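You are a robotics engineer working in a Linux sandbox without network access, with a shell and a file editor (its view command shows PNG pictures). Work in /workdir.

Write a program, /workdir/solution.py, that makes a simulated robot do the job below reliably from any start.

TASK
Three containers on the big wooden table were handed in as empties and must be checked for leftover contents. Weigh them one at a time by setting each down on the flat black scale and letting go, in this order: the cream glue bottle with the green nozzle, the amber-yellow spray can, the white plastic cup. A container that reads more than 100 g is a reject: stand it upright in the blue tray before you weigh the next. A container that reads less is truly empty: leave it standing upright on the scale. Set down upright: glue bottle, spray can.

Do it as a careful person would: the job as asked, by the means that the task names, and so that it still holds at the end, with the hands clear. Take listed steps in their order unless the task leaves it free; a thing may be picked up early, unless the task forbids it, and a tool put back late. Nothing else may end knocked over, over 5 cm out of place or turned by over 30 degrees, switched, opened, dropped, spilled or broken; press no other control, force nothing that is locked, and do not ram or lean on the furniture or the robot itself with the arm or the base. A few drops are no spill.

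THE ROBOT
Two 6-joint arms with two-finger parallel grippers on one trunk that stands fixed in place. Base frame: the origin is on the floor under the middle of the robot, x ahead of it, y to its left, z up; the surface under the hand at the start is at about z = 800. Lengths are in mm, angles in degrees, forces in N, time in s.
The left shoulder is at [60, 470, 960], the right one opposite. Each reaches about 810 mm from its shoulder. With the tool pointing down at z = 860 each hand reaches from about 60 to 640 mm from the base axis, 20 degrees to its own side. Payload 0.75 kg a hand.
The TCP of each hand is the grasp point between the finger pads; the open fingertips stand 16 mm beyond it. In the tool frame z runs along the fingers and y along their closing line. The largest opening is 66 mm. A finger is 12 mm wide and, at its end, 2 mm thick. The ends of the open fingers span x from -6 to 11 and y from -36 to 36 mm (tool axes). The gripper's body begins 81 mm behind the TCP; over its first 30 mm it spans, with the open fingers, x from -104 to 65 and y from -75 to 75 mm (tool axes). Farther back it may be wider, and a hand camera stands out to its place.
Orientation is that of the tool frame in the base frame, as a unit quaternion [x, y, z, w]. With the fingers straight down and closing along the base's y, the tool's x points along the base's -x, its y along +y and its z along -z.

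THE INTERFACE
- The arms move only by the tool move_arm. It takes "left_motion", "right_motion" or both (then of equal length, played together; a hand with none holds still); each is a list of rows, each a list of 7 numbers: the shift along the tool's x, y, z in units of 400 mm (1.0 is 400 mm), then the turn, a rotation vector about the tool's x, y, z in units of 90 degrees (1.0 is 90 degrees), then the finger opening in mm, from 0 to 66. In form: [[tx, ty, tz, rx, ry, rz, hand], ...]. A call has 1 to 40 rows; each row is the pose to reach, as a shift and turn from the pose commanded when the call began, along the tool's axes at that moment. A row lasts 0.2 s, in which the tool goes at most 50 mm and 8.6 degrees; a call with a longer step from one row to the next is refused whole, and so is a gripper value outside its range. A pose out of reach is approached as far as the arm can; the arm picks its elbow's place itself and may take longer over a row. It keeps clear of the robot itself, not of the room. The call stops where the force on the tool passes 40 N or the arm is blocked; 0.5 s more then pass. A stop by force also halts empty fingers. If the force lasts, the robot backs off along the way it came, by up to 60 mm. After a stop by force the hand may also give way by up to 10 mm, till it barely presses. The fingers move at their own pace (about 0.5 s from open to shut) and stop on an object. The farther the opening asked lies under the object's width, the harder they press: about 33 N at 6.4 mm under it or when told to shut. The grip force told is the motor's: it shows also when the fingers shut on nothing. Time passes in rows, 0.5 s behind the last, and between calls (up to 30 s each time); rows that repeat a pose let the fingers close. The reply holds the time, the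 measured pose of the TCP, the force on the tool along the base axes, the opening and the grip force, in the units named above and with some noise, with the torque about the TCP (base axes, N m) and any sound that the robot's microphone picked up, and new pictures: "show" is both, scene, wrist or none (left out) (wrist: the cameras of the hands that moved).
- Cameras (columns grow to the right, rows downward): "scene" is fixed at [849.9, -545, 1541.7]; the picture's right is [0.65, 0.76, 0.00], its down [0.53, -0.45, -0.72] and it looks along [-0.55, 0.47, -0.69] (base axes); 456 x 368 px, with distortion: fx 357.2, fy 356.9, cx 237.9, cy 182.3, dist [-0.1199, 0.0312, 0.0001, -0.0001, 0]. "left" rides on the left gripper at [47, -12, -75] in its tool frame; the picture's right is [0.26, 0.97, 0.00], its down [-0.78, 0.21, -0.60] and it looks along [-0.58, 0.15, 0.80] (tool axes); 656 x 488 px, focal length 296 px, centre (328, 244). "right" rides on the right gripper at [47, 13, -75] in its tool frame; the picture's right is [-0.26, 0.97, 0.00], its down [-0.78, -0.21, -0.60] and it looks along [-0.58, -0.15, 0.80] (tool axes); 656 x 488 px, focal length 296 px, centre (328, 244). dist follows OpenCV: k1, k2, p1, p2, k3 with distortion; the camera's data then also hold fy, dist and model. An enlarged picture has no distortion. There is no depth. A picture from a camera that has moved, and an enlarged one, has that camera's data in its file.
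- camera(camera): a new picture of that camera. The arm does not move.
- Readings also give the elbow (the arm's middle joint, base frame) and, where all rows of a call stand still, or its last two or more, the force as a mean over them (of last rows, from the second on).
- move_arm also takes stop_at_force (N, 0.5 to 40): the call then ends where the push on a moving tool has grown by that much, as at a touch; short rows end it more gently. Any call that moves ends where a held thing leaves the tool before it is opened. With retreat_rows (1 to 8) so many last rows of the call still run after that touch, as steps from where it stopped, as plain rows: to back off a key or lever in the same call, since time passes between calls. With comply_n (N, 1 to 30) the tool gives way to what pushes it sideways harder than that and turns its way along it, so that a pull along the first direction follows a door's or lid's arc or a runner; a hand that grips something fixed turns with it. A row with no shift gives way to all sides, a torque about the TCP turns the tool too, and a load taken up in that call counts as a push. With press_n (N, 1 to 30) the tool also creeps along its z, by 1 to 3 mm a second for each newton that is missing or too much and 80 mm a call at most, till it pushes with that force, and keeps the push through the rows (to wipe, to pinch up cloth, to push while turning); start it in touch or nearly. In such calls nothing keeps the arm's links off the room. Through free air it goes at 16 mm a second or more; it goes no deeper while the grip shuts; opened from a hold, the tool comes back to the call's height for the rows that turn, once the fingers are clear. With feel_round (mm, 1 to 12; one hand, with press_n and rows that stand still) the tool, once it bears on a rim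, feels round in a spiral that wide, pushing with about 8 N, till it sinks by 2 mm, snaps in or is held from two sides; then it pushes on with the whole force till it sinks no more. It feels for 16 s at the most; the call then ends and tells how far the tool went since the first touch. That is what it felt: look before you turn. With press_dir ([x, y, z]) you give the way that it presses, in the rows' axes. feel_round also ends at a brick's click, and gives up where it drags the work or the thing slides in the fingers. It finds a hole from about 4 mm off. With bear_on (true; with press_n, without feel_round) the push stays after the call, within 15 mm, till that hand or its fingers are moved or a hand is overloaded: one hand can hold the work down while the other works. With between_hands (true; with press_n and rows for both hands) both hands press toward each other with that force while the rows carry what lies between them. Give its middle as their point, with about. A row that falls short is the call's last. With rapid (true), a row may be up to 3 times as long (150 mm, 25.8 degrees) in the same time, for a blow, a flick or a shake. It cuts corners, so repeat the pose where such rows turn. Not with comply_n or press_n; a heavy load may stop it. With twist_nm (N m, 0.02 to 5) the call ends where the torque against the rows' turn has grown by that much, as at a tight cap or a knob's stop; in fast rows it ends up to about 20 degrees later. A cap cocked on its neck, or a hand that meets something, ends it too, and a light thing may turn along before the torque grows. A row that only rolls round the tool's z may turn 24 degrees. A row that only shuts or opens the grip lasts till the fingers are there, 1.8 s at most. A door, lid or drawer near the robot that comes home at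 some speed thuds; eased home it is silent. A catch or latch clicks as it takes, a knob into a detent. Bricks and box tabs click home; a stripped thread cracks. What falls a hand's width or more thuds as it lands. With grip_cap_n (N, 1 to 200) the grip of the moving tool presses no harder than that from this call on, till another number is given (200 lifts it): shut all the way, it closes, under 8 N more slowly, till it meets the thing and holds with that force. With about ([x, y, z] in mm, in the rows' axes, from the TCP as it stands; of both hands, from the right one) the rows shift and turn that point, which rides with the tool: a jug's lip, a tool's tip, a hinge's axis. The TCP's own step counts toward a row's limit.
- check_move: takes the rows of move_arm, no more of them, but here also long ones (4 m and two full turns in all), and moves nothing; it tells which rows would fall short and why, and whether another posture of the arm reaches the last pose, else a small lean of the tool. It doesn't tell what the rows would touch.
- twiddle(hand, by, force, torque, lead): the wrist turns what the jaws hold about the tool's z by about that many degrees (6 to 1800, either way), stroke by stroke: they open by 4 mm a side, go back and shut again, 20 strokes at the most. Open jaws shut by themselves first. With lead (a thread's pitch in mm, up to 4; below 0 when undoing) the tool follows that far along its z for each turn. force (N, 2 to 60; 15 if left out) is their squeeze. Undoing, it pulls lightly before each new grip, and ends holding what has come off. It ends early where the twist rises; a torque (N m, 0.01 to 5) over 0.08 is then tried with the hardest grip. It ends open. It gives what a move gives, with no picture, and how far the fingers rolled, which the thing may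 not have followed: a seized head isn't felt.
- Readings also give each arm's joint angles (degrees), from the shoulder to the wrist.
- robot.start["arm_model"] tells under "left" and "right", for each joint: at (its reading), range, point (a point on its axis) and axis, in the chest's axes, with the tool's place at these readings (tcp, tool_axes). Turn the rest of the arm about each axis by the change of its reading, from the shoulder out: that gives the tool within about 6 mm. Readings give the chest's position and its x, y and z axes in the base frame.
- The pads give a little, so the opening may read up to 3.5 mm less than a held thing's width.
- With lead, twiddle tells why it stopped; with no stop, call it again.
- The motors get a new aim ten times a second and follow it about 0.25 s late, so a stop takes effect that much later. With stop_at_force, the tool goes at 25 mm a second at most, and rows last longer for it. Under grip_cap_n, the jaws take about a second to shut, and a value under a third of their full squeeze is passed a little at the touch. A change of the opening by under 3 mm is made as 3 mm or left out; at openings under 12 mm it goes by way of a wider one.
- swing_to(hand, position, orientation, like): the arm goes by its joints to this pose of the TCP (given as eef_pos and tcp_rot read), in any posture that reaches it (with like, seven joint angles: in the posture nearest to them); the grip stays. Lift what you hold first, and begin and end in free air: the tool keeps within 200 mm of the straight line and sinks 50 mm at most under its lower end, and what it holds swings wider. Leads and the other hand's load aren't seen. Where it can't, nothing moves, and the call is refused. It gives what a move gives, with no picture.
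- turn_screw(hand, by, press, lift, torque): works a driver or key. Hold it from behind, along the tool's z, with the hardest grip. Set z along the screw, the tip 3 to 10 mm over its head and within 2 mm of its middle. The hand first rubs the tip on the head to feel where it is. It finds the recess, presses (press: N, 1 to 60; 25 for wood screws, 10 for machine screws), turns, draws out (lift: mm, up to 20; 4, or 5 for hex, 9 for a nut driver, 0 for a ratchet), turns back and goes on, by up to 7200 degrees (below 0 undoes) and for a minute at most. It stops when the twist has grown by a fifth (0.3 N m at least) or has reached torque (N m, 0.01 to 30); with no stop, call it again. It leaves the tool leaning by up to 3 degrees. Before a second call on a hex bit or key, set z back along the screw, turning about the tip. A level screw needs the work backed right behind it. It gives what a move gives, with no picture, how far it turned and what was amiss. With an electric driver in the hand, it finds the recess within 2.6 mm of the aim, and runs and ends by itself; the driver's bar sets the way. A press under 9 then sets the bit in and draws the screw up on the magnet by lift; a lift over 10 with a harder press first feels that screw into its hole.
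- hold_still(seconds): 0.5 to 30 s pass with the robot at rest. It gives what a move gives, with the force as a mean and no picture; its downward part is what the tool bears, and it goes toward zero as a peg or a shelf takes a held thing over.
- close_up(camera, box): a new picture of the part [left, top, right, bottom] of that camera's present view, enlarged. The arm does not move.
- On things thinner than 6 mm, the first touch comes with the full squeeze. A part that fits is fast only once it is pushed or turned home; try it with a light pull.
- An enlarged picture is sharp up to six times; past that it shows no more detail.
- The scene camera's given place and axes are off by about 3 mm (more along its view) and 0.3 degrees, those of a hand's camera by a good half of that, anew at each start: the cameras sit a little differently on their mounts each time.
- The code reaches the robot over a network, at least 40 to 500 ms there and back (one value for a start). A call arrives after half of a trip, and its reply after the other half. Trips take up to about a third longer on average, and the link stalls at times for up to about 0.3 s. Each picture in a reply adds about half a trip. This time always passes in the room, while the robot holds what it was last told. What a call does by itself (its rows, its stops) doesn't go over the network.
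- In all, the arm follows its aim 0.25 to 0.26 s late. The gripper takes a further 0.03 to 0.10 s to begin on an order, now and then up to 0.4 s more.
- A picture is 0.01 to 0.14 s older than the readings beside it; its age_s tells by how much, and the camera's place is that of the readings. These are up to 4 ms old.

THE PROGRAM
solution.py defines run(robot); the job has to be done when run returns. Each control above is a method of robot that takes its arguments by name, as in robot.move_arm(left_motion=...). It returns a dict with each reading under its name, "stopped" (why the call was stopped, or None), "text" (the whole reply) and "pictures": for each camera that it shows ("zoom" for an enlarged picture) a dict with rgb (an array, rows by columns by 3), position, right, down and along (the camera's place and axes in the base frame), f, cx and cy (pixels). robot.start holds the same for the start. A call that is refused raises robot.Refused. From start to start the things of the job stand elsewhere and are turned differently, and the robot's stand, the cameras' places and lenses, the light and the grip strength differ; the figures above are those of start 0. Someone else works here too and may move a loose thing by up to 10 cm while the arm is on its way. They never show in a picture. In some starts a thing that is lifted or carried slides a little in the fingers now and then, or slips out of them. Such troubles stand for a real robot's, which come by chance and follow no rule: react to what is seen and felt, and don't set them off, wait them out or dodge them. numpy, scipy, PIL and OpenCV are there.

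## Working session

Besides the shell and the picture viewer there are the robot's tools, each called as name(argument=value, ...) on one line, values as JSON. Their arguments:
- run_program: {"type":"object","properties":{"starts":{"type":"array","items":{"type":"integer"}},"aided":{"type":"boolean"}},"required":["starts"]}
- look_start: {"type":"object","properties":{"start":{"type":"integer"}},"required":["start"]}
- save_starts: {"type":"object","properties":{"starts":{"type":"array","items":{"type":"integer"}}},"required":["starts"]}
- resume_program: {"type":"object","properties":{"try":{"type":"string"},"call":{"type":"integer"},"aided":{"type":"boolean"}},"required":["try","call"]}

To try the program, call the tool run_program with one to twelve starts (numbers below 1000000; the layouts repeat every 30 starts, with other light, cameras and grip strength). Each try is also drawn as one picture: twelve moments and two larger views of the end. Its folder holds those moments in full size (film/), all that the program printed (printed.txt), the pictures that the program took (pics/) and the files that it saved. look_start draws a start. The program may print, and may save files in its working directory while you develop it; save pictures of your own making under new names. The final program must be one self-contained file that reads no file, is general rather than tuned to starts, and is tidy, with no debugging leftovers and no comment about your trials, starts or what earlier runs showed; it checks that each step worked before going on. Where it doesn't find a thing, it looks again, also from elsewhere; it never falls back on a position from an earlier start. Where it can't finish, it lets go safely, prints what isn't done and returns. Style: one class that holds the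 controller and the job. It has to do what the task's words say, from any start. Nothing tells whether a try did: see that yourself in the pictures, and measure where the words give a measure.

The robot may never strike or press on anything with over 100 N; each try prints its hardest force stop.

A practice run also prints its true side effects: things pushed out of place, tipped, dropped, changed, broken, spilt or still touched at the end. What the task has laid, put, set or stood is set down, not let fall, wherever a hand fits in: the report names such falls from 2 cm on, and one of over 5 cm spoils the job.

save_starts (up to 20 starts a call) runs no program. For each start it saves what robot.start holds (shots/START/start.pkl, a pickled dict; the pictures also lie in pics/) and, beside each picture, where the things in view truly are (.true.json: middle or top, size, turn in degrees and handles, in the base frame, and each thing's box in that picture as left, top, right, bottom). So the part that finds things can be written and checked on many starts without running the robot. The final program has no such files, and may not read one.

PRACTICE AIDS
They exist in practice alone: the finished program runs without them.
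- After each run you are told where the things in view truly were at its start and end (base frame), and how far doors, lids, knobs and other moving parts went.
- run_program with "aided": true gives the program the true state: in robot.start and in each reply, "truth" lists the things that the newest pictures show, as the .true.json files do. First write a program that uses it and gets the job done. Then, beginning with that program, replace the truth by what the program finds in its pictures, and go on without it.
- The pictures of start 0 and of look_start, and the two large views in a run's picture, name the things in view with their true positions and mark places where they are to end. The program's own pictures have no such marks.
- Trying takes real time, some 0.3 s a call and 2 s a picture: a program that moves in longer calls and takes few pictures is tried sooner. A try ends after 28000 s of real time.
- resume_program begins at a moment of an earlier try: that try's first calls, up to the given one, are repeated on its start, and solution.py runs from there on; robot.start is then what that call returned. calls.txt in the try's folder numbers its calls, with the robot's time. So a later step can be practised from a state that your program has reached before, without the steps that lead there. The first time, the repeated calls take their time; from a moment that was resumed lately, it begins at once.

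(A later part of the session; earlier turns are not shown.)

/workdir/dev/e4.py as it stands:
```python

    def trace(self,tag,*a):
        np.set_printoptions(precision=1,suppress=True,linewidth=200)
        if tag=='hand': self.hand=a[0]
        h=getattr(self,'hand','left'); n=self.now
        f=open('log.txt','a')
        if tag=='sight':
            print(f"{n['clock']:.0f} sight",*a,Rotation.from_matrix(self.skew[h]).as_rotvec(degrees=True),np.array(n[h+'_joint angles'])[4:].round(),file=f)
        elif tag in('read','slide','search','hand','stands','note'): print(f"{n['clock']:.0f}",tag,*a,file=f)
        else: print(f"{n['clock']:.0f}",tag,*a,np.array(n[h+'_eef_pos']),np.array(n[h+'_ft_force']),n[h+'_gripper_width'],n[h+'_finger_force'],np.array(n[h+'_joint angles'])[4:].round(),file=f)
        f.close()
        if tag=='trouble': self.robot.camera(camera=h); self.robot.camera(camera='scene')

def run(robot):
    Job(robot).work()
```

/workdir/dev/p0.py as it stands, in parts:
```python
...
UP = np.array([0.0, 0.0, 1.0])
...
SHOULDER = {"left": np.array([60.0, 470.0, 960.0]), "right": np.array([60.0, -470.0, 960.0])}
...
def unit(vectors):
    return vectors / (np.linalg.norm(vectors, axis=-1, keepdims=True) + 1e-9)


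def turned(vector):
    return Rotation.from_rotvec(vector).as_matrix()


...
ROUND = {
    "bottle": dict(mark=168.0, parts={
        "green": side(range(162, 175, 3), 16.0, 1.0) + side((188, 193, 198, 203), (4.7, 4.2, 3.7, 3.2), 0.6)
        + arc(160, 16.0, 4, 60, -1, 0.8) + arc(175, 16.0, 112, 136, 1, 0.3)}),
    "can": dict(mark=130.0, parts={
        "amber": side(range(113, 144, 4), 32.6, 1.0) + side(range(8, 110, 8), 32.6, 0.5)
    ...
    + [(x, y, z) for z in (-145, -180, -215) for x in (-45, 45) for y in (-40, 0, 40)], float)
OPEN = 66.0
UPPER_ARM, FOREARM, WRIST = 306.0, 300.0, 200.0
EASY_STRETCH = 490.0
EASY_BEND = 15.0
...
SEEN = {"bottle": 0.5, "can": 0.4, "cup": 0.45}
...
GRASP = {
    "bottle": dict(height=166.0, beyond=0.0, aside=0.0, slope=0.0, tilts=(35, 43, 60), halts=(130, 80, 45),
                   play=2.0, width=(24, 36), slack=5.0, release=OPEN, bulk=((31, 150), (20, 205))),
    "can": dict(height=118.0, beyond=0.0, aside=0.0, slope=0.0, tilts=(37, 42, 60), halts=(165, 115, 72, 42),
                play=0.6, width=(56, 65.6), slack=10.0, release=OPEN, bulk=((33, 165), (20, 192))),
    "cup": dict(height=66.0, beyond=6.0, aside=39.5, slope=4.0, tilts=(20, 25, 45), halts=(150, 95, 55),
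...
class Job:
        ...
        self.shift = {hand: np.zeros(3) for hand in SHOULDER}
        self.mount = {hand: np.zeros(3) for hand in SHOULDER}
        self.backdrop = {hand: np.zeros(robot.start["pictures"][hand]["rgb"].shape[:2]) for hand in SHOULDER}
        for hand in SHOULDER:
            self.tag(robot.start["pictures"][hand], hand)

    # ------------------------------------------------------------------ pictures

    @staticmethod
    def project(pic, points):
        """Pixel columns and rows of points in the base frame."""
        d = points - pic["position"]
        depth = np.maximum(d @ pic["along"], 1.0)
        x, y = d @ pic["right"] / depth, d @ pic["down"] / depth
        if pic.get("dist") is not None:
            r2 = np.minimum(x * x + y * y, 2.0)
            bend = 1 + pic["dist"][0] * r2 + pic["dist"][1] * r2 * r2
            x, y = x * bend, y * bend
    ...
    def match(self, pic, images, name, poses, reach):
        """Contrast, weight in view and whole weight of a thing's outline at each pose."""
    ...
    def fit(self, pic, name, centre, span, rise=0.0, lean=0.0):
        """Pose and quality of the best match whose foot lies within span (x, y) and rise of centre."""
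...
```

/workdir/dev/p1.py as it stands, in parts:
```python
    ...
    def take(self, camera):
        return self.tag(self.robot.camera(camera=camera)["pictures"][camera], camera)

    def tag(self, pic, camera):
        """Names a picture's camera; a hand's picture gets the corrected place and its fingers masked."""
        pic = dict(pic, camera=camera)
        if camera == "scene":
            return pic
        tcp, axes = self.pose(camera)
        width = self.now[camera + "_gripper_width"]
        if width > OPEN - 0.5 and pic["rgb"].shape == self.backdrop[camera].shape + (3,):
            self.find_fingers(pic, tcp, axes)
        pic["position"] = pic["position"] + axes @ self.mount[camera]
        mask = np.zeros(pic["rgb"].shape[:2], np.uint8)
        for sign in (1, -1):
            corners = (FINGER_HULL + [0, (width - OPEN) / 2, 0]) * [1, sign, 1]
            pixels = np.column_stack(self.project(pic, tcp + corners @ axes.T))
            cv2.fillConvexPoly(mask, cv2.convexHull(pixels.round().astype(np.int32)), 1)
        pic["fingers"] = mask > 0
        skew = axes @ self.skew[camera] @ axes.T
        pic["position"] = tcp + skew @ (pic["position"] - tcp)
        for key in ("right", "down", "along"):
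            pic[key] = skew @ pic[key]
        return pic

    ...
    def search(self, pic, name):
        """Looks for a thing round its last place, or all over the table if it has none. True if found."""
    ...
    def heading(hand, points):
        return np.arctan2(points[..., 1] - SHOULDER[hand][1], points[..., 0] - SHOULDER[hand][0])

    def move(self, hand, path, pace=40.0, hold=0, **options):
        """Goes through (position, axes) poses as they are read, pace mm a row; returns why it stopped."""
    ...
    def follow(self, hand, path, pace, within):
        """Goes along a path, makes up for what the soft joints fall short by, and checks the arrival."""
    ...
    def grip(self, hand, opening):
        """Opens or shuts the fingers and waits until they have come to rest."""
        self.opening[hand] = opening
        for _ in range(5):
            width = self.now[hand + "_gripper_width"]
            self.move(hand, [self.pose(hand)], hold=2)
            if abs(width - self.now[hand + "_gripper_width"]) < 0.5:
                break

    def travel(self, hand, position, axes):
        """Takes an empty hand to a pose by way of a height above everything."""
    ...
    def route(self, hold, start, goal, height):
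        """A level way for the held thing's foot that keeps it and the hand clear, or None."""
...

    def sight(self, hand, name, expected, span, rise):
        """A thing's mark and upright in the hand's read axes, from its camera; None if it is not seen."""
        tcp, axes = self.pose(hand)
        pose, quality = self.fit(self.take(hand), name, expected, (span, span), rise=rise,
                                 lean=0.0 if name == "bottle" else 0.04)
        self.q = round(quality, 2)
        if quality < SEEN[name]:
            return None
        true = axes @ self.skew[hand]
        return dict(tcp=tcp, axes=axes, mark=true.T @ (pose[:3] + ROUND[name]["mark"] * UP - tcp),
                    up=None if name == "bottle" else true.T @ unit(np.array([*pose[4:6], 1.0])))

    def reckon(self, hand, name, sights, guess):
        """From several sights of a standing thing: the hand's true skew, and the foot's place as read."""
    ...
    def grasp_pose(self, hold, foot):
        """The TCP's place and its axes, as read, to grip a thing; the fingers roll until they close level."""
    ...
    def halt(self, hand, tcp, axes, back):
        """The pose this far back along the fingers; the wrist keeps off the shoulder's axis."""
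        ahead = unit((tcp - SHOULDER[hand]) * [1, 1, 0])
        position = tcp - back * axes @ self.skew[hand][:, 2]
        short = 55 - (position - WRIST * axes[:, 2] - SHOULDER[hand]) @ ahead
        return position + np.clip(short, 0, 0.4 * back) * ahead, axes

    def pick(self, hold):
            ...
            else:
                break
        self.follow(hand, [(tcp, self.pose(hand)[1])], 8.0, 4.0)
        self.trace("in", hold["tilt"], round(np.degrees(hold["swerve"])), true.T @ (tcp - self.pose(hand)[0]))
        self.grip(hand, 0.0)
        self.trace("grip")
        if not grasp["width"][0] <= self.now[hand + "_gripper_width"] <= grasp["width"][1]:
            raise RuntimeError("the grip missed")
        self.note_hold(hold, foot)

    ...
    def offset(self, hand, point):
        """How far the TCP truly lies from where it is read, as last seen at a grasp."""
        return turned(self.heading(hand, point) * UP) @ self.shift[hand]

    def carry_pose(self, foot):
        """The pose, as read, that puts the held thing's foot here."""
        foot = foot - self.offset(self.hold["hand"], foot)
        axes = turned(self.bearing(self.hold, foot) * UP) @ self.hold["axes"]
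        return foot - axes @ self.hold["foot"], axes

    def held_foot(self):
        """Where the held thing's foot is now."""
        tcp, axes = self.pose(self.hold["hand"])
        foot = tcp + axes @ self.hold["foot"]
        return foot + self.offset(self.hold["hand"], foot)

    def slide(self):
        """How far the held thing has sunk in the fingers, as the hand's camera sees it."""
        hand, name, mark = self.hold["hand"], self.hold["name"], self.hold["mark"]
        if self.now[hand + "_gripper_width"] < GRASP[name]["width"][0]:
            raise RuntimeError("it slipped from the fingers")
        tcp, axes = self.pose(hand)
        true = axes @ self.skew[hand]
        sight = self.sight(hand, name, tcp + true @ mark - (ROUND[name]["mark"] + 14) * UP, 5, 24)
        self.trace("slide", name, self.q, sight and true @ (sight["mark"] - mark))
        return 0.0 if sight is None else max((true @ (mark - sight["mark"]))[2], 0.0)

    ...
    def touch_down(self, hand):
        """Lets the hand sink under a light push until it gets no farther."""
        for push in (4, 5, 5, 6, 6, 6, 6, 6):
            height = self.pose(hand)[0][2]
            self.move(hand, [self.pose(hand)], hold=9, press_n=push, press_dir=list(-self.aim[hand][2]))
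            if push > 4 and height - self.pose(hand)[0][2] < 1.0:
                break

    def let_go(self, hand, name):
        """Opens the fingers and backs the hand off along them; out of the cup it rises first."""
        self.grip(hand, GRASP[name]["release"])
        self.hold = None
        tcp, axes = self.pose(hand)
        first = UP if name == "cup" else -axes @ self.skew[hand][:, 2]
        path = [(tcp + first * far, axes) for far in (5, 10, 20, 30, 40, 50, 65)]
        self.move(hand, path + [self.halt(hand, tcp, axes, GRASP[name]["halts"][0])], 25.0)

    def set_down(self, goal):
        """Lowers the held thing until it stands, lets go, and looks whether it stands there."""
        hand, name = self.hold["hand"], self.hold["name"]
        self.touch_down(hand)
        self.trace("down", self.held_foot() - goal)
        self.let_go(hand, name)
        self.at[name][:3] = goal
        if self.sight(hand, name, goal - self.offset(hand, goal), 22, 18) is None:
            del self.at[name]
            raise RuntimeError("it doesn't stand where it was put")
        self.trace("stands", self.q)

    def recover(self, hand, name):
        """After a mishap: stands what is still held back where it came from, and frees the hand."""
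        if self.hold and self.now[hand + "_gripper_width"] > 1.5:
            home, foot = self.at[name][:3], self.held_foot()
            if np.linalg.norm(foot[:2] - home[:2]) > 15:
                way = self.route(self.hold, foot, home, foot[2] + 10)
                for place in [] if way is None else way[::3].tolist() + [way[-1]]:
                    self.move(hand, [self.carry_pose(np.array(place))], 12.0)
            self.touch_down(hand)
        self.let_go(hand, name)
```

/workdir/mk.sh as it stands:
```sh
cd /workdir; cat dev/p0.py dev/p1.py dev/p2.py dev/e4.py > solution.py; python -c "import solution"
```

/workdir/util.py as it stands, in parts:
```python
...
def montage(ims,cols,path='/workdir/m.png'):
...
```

run_program(starts=[24,16], aided=true)

```text
start 24: the program ran to its end; ended at 135 s after 116 calls; force stops 0; side effects: none; picture: runs/013_start24/film.png
truly, at the start (base frame, mm): glue bottle middle [369.0, 291.0, 902.0], turned -28.0 degrees; parts scale pan top [518.0, 75.0, 818.0], turned -90.0 degrees; picking tray top [450.0, -250.0, 804.0], turned -90.0 degrees; lacquer spray can middle [544.0, 222.0, 888.0], turned 179.0 degrees; mixing cup middle [348.0, 10.0, 840.0], turned -90.0 degrees; lacquer spray can nozzle middle [544.0, 222.0, 985.0], slid to -0.0 (shut 0.0, open 5.0); parts scale tare button middle [414.0, 20.0, 819.0], slid to -0.0 (shut 0.0, open 2.0); parts scale middle [500.0, 75.0, 809.0], turned -90.0 degrees; picking tray middle [450.0, -250.0, 825.0], turned -90.0 degrees
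truly, at the end (base frame, mm): glue bottle middle [369.0, 291.0, 902.0], turned -28.0 degrees; parts scale pan top [518.0, 75.0, 818.0], turned -90.0 degrees; picking tray top [450.0, -250.0, 804.0], turned -90.0 degrees; lacquer spray can middle [548.0, 217.0, 888.0], turned -178.0 degrees; mixing cup middle [348.0, 10.0, 840.0], turned -90.0 degrees; lacquer spray can nozzle middle [548.0, 217.0, 985.0], slid to -0.0 (shut 0.0, open 5.0); parts scale middle [500.0, 75.0, 809.0], turned -90.0 degrees; parts scale tare button middle [414.0, 20.0, 819.0], slid to -0.0 (shut 0.0, open 2.0); poplar keystone middle [650.0, -150.0, 815.0], turned -85.0 degrees; picking tray middle [450.0, -250.0, 825.0], turned -90.0 degrees; walnut test board middle [780.0, -160.0, 811.0], turned -87.0 degrees
truly, parts that move: lacquer spray can nozzle slides from 0 (shut) to 5 (open) mm: -0 at the start, -0 to -0 on the way, -0 at the end; parts scale tare button slides from 0 (shut) to 2 (open) mm: -0 at the start, -0 to -0 on the way, -0 at the end
first (63.6, 26.7) (-179.0, [546.0, 222.0, 888.0], 0)
turn 4 (64.0, 26.9) (-180.0, [546.0, 221.0, 888.0], 0) -66.4
turn 8 (64.7, 26.9) (180.0, [546.0, 221.0, 888.0], 0) -70.1
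turn 12 (65.1, 26.4) (179.0, [546.0, 221.0, 888.0], 0) -74.1
turn 16 (65.5, 25.5) (178.0, [546.0, 220.0, 888.0], 0) -78.5
turn 20 (65.5, 26.5) (174.0, [546.0, 220.0, 888.0], 0) -82.7
turn 24 (65.5, 25.9) (171.0, [546.0, 219.0, 888.0], 0) -86.1
turn 28 (65.5, 25.7) (167.0, [547.0, 220.0, 888.0], 0) -90.6
depth -12 -11.3 (64.0, 27.0) (-175.0, [548.0, 223.0, 888.0], 0)
depth -8 -7.2 (64.0, 27.2) (-175.0, [548.0, 222.0, 888.0], 0)
depth -4 -2.6 (64.4, 27.0) (-175.0, [547.0, 222.0, 888.0], 0)
depth 0 1.5 (63.6, 26.9) (-178.0, [547.0, 219.0, 888.0], 0)
depth 5 6.2 (63.6, 26.9) (-178.0, [548.0, 219.0, 888.0], 0)
depth 10 8.7 (63.6, 26.9) (-178.0, [548.0, 218.0, 888.0], 0)
depth 15 14.5 (63.2, 27.6) (-178.0, [548.0, 218.0, 888.0], 0)
depth 20 21.0 (60.1, 26.3) (-178.0, [548.0, 217.0, 888.0], 0)

start 16: the program ran to its end; ended at 142 s after 116 calls; force stops 0; side effects: none; picture: runs/013_start16/film.png
truly, at the start (base frame, mm): glue bottle middle [392.0, 176.0, 902.0], turned 179.0 degrees; parts scale pan top [518.0, 25.0, 818.0], turned -90.0 degrees; picking tray top [417.0, -409.0, 804.0], turned -100.0 degrees; lacquer spray can middle [497.0, 238.0, 888.0], turned 137.0 degrees; mixing cup middle [360.0, -139.0, 840.0], turned -132.0 degrees; lacquer spray can nozzle middle [497.0, 238.0, 985.0], slid to -0.0 (shut 0.0, open 5.0); parts scale tare button middle [414.0, -30.0, 819.0], slid to -0.0 (shut 0.0, open 2.0); parts scale middle [500.0, 25.0, 809.0], turned -90.0 degrees; picking tray middle [417.0, -409.0, 825.0], turned -100.0 degrees; poplar keystone middle [650.0, -200.0, 815.0], turned -85.0 degrees
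truly, at the end (base frame, mm): glue bottle middle [392.0, 176.0, 902.0], turned 179.0 degrees; parts scale pan top [518.0, 25.0, 818.0], turned -90.0 degrees; picking tray top [417.0, -409.0, 804.0], turned -100.0 degrees; lacquer spray can middle [502.0, 232.0, 888.0], turned 163.0 degrees; mixing cup middle [360.0, -139.0, 840.0], turned -132.0 degrees; lacquer spray can nozzle middle [502.0, 232.0, 985.0], slid to -0.0 (shut 0.0, open 5.0); parts scale middle [500.0, 25.0, 809.0], turned -90.0 degrees; parts scale tare button middle [414.0, -30.0, 819.0], slid to -0.0 (shut 0.0, open 2.0); picking tray middle [417.0, -409.0, 825.0], turned -100.0 degrees
truly, parts that move: lacquer spray can nozzle slides from 0 (shut) to 5 (open) mm: -0 at the start, -0 to -0 on the way, -0 at the end; parts scale tare button slides from 0 (shut) to 2 (open) mm: -0 at the start, -0 to -0 on the way, -0 at the end
first (63.7, 31.0) (137.0, [498.0, 237.0, 888.0], 0)
turn 4 (63.9, 31.3) (136.0, [498.0, 236.0, 888.0], 0) -51.7
turn 8 (64.9, 31.2) (136.0, [498.0, 236.0, 888.0], 0) -56.4
turn 12 (65.1, 31.0) (136.0, [499.0, 236.0, 888.0], 0) -60.3
turn 16 (65.3, 29.2) (133.0, [499.0, 235.0, 888.0], 0) -63.8
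turn 20 (65.1, 30.2) (131.0, [499.0, 235.0, 888.0], 0) -68.2
turn 24 (64.6, 31.0) (132.0, [500.0, 236.0, 888.0], 0) -72.0
turn 28 (63.9, 31.3) (132.0, [501.0, 236.0, 888.0], 0) -76.3
depth -12 -13.6 (63.7, 31.2) (161.0, [496.0, 238.0, 888.0], 0)
depth -8 -6.6 (63.5, 30.9) (164.0, [499.0, 236.0, 888.0], 0)
depth -4 -4.9 (63.5, 31.2) (164.0, [500.0, 237.0, 888.0], 0)
depth 0 1.2 (63.5, 30.7) (164.0, [500.0, 235.0, 888.0], 0)
depth 5 6.3 (63.2, 30.8) (164.0, [500.0, 235.0, 888.0], 0)
depth 10 10.0 (63.2, 31.0) (163.0, [500.0, 234.0, 888.0], 0)
depth 15 16.2 (61.2, 31.6) (163.0, [501.0, 233.0, 888.0], 0)
depth 20 20.1 (60.3, 31.0) (163.0, [502.0, 232.0, 888.0], 0)
```

```bash
cd /workdir && python - <<'EOF'
import glob,re
rows=[]
for f in sorted(glob.glob('runs/0*/log.txt')):
    L=open(f).read().split('\n')
    for i,l in enumerate(L):
        m=re.match(r'\d+ grip .*\] (6\d\.\d) (\d+\.\d)',l)
        if m:
            nxt=[x for x in L[i+1:i+8] if 'search' not in x][:1]
            rows.append((float(m[1]),m[2],f.split('/')[1],nxt[0][:60] if nxt else ''))
for r in sorted(rows): print(*r)
EOF
```

```text
63.1 32.9 012_start9 121 slide can 0.67 [  8.4 -13.1   0.7]
63.2 30.3 012_start7 111 slide can 0.66 [-2.   2.1  0.4]
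63.2 30.3 012_start7 156 slide can 0.4 [-1.1 -0.3  2. ]
63.4 33.0 009_start5 140 slide can 0.75 [-0.1  0.4  0.6]
63.4 33.0 009_start5 256 slide can 0.66 [-2.9 -2.3  0. ]
63.4 33.3 009_start5 203 slide can 0.64 [-2.2 -1.3 -0.1]
63.6 26.7 013_start24 
63.6 27.5 012_start24 112 slide can 0.66 [-1.1  0.2  1. ]
63.6 30.4 009_start8 140 slide can 0.69 [-0.6  0.7  0.5]
63.7 21.0 008_start2 171 lifted [ 369.6 -282.3  992.9] [  3.8   0.8 -13. ] 63.7 2
63.7 31.0 013_start16 
63.7 32.6 007_start3 138 lifted [476.  -37.7 995.2] [  5.    4.1 -10.3] 63.7 33.0
63.7 32.7 012_start5 140 slide can 0.61 [ 0.5 -0.6  1. ]
63.8 28.1 009_start6 218 slide can 0.63 [-2.4 -3.1 -0.4]
63.9 29.9 009_start7 154 slide can 0.65 [-1.  -1.5  1.2]
63.9 30.0 009_start7 107 slide can 0.63 [-3.7  0.6 -0.4]
64.0 21.1 007_start2 130 lifted [478.7 -28.7 993.7] [  3.7   4.  -10.7] 64.0 20.9
64.1 20.6 007_start2 89 lifted [387.8 247.8 958.5] [ -0.8  -2.1 -14.7] 64.1 21.1 
64.1 33.0 008_start3 157 lifted [477.2 -32.2 996.8] [  0.7   0.2 -13.6] 64.1 33.0
64.1 33.4 009_start5 176 slide can 0.69 [-1.3  0.2  0.5]
64.2 27.7 009_start6 245 slide can 0.56 [-1.7 -2.6 -0. ]
64.2 32.9 009_start9 190 slide can 0.65 [ 1.1 -0.6  1. ]
64.2 33.0 012_start9 174 slide can 0.68 [ 1.6 -2.5  0.6]
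64.3 19.5 012_start11 113 slide can 0.7 [-0.6  0.2  0.9]
64.3 21.1 008_start2 102 lifted [386.2 247.6 957.3] [  0.5  -1.6 -14.6] 64.3 20.6
64.3 27.2 007_start4 88 lifted [504.3 285.4 964.1] [ 6.1 -3.8 -9. ] 64.3 27.2 
64.4 27.8 009_start6 158 slide can 0.62 [-1.4 -2.7 -0.5]
64.4 29.9 009_start8 192 slide can 0.69 [-1.6 -2.1 -0.4]
64.4 30.8 012_start16 169 slide can 0.58 [ 1.3 -0.9  1.2]
64.4 32.8 008_start3 109 lifted [517.9 178.4 963.7] [  1.6  -1.7 -15.6] 63.7 30.6
64.4 33.0 012_start5 179 slide can 0.7 [0.1 0.9 0.8]
64.4 33.2 009_start5 230 slide can 0.58 [1.3 0.9 1.4]
64.6 19.9 009_start11 207 slide can 0.73 [-1.4  0.3  0.5]
64.6 21.1 009_start2 100 slide can 0.61 [-3.7  2.5 -0.1]
64.8 32.1 007_start3 97 lifted [517.6 178.5 961.8] [ -0.9  -1.4 -13.7] 64.8 32.4 
64.9 25.8 007_start1 134 lifted [415.1  69.8 994.2] [ 7.4 14.6 -6.9] 64.9 26.2 
64.9 29.7 009_start7 184 slide can 0.71 [-0.1  0.   0.4]
64.9 30.5 012_start16 116 slide can 0.66 [-1.8  0.8 -0.9]
65.0 32.9 009_start9 139 slide can 0.7 [-0.4 -1.  -0.9]
65.1 25.3 012_start24 165 slide can 0.58 [ 1.3 -1.2  0.5]
65.2 20.4 009_start10 225 slide can 0.63 [-0.6  0.8  0.1]
65.2 21.8 008_start2 142 lifted [474.2 -32.  998.5] [  5.2   7.  -12. ] 64.4 21.2
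65.2 27.8 009_start6 119 slide can 0.7 [-0.2 -0.8  1.2]
65.3 20.9 009_start2 138 slide can 0.55 [2.5 3.  2. ]
65.4 26.7 009_start6 300 slide can 0.68 [8.3 8.5 0.3]
65.4 27.6 009_start6 190 slide can 0.66 [2.3 4.2 0.3]
65.5 19.0 009_start11 257 slide can 0.7 [6.4 4.6 1. ]
65.5 19.9 012_start11 161 slide can 0.74 [ 4.6  4.7 -9.2]
65.5 20.6 009_start10 164 slide can 0.6 [8.3 1.  2.2]
65.5 26.4 009_start6 272 slide can 0.69 [7.3 7.7 0.2]
65.5 26.8 007_start4 125 lifted [ 471.3  -32.2 1000.5] [  4.1   5.4 -11.8] 65.5 2
65.6 25.2 007_start1 94 lifted [455.1 264.9 974.4] [  2.    1.5 -13. ] 65.3 25.0 
```

```bash
cd /workdir && python -c "
from util import *
a=np.array(Image.open('runs/012_start24/pics/141_right.png').convert('RGB'))[230:488,190:490]
b=np.array(Image.open('runs/009_start9/pics/080_left.png').convert('RGB'))[100:300,170:400]
montage([cv2.resize(a,None,fx=3,fy=3,interpolation=cv2.INTER_CUBIC),cv2.resize(b,None,fx=3.87,fy=3.87,interpolation=cv2.INTER_CUBIC)],2)
"
```

```text
(no output)
```

View /workdir/m.png

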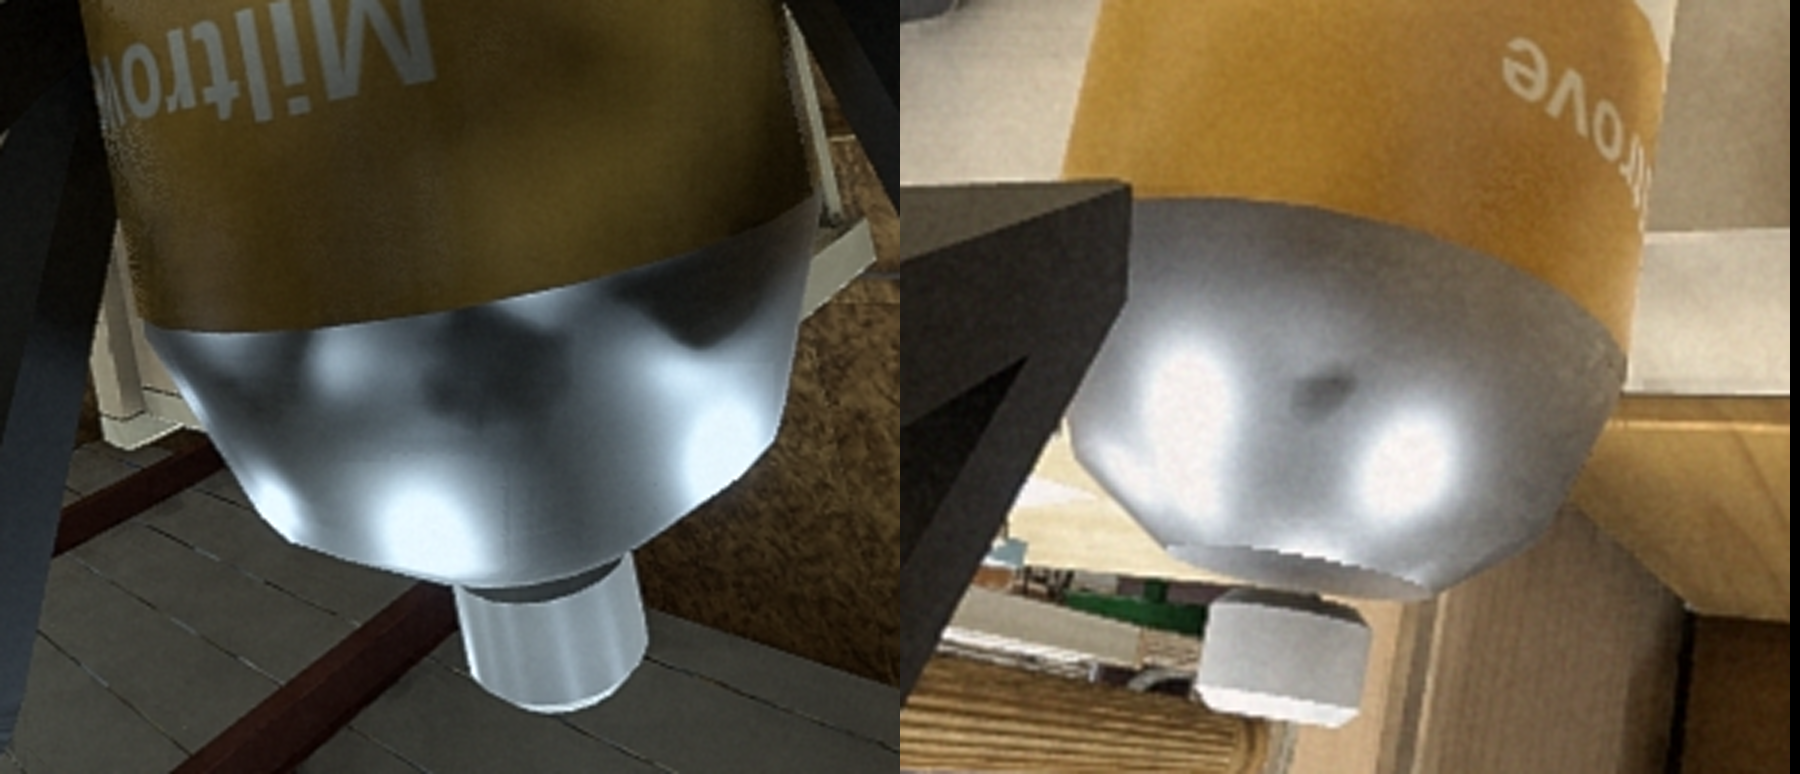

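```bash
cd /workdir && cat > dev/ed.py <<'EOF'
import re
class Ed:
    def __init__(s,path): s.path=path; s.t=open(path).read()
    def swap(s,name,new):
        m=re.search(r'(    @staticmethod\n)?    def %s\(.*?(?=\n\n    (@staticmethod|def |# ---)|\n*\Z)'%name,s.t,re.S)
        s.t=s.t[:m.start()]+new.strip('\n')+s.t[m.end():]
    def rep(s,a,b):
        assert s.t.count(a)==1,(s.t.count(a),a)
        s.t=s.t.replace(a,b)
    def save(s): open(s.path,'w').write(s.t.rstrip('\n')+'\n')
EOF
python - <<'EOF'
import sys; sys.path.insert(0,'dev')
from ed import Ed
e=Ed('dev/p0.py')
e.rep('"bottle": dict(height=166.0, beyond=0.0,','"bottle": dict(height=166.0, beyond=3.0,')
e.rep('OPEN = 66.0\n','OPEN = 66.0\nSNUG = 64.6\n')
e.rep('width=(56, 65.6)','width=(56, 65.0)')
e.save()
e=Ed('dev/p1.py')
e.swap('sight','''
    def sight(self, hand, name, expected, span, rise):
        """A thing's foot as read, and its mark and upright in the tool's true axes; None if it is not seen."""
        tcp, axes = self.pose(hand)
        pose, quality = self.fit(self.take(hand), name, expected, (span, span), rise=rise,
                                 lean=0.0 if name == "bottle" else 0.04)
        self.q = round(quality, 2)
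        if quality < SEEN[name]:
            return None
        true = axes @ self.skew[hand]
        return dict(tcp=tcp, axes=axes, foot=pose[:3], mark=true.T @ (pose[:3] + ROUND[name]["mark"] * UP - tcp),
                    up=None if name == "bottle" else true.T @ unit(np.array([*pose[4:6], 1.0])))
''')
e.swap('pick','''
    def close_in(self, hold):
        """Brings the open fingers up to a thing under the hand's camera; returns its foot as read."""
        hand, name = hold["hand"], hold["name"]
        grasp = GRASP[name]
        self.skew[hand] = guess = turned(0.6 * Rotation.from_matrix(self.skew[hand]).as_rotvec())
        foot = self.at[name][:3] - self.offset(hand, self.at[name])
        self.opening[hand] = OPEN
        self.travel(hand, *self.halt(hand, *self.grasp_pose(hold, foot), grasp["halts"][0]))
        sights, halts, nudges = [], list(grasp["halts"][1:]), 0
        while True:
            sights.append(self.sight(hand, name, foot, *((14, 14) if sights else (42, 36))))
            if sights[-1] is None:
                del self.at[name]
                raise RuntimeError("it is not where it was")
            foot = self.reckon(hand, name, sights, guess)
            tcp, axes = self.grasp_pose(hold, foot)
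            across = self.pose(hand)[1] @ self.skew[hand][:, 1]
            miss = (tcp - self.pose(hand)[0]) @ across
            self.trace("sight", hand, name, axes.T @ (tcp - self.pose(hand)[0]), round(miss, 1), foot, self.q)
            if halts:
                self.follow(hand, [self.halt(hand, tcp, axes, halts.pop(0))], 20.0, 20.0)
            elif abs(miss) > grasp["play"] and nudges < 6:
                nudges += 1
                self.move(hand, [(self.pose(hand)[0] + miss * across, self.pose(hand)[1])])
            else:
                return foot

    def ease(self, hold, foot):
        """Slides the open fingers down and round a thing that fills them, to where it is narrower."""
        hand = hold["hand"]
        self.grip(hand, OPEN)
        tcp, axes = self.pose(hand)
        twist = np.radians(15) * np.sign(hold["swerve"] or SHOULDER[hand][1])
        self.follow(hand, [(tcp - 10 * UP, turned(twist * UP) @ axes)], 3.0, 4.0)
        sight = self.sight(hand, hold["name"], foot, 10, 6)
        if sight is None:
            raise RuntimeError("it moved away between the fingers")
        tcp, axes = self.pose(hand)
        self.trace("ease", sight["foot"] - foot, sight["foot"] - tcp, self.q)
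        self.follow(hand, [(np.array([*sight["foot"][:2], tcp[2]]), axes)], 8.0, 4.0)
        return sight["foot"]

    def pick(self, hold):
        """Grips a thing so that the fingers can let go of it again, and records how it sits in them."""
        hand, name = hold["hand"], hold["name"]
        foot = self.close_in(hold)
        shift = turned(-self.heading(hand, foot) * UP) @ (self.at[name][:3] - foot)
        if np.linalg.norm(shift[:2]) > 28:
            shift[:2] = self.shift[hand][:2]
        self.shift[hand] = shift
        self.follow(hand, [(self.grasp_pose(hold, foot)[0], self.pose(hand)[1])], 8.0, 4.0)
        self.trace("in", hold["tilt"], round(np.degrees(hold["swerve"])), self.grasp_pose(hold, foot)[0] - self.pose(hand)[0])
        self.grip(hand, 0.0)
        self.trace("grip")
        for _ in range(2):
            if self.width(hand) > SNUG:
                foot = self.ease(hold, foot)
                self.grip(hand, 0.0)
                self.trace("grip")
        self.at[name][:3] = foot + self.offset(hand, foot)
        if not GRASP[name]["width"][0] <= self.width(hand) <= GRASP[name]["width"][1]:
            raise RuntimeError("the grip missed")
        tcp, axes = self.pose(hand)
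        self.hold = dict(hold, foot=axes.T @ (foot - tcp), axes=turned(-np.arctan2(axes[1, 2], axes[0, 2]) * UP) @ axes,
                         mark=(axes @ self.skew[hand]).T @ (foot + ROUND[name]["mark"] * UP - tcp))
''')
e.swap('note_hold','@@@'); e.rep('@@@\n\n','')
e.rep('''    @staticmethod
    def frame(''','''    def width(self, hand):
        return self.now[hand + "_gripper_width"]

    @staticmethod
    def frame(''')
e.t=e.t.replace('width = self.now[camera + "_gripper_width"]','width = self.width(camera)').replace('width = self.now[hand + "_gripper_width"]','width = self.width(hand)').replace('width - self.now[hand + "_gripper_width"]','width - self.width(hand)').replace('if self.now[hand + "_gripper_width"]','if self.width(hand)').replace('and self.now[hand + "_gripper_width"]','and self.width(hand)')
e.swap('let_go','''
    def let_go(self, hand, name):
        """Opens the fingers and backs the hand off along them; out of the cup it rises first."""
        self.grip(hand, GRASP[name]["release"])
        tcp, axes = self.pose(hand)
        first = UP if name == "cup" else -axes @ self.skew[hand][:, 2]
        path = [(tcp + first * far, axes) for far in (5, 10, 20, 30, 40, 50, 65)]
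        self.move(hand, path + [self.halt(hand, tcp, axes, GRASP[name]["halts"][0])], 25.0)
''')
e.swap('set_down','''
    def set_down(self, goal):
        """Lowers the held thing until it stands, lets go, and looks whether it stands there."""
        hand, name = self.hold["hand"], self.hold["name"]
        self.touch_down(hand)
        self.trace("down", self.held_foot() - goal)
        self.let_go(hand, name)
        self.at[name][:3] = goal
        if self.sight(hand, name, goal - self.offset(hand, goal), 22, 18) is None:
            self.grip(hand, 0.0)
            raise RuntimeError("it doesn't stand where it was put")
        self.hold = None
        self.trace("stands", self.q)
''')
e.swap('recover','''
    def recover(self, hand, name):
        """After a mishap: stands what is still held back where it last stood, and frees the hand."""
        if self.hold and self.width(hand) > 1.5:
            home, foot = self.at[name][:3], self.held_foot()
            if np.linalg.norm(foot[:2] - home[:2]) > 15:
                way = self.route(self.hold, foot, home, foot[2] + 10)
                for place in [] if way is None else way[::3].tolist() + [way[-1]]:
                    self.move(hand, [self.carry_pose(np.array(place))], 12.0)
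            self.touch_down(hand)
        self.hold = None
        self.let_go(hand, name)
''')
e.save()
EOF
grep -n '_gripper_width' dev/p1.py; sh mk.sh
```

```text
112:        return self.now[hand + "_gripper_width"]
```

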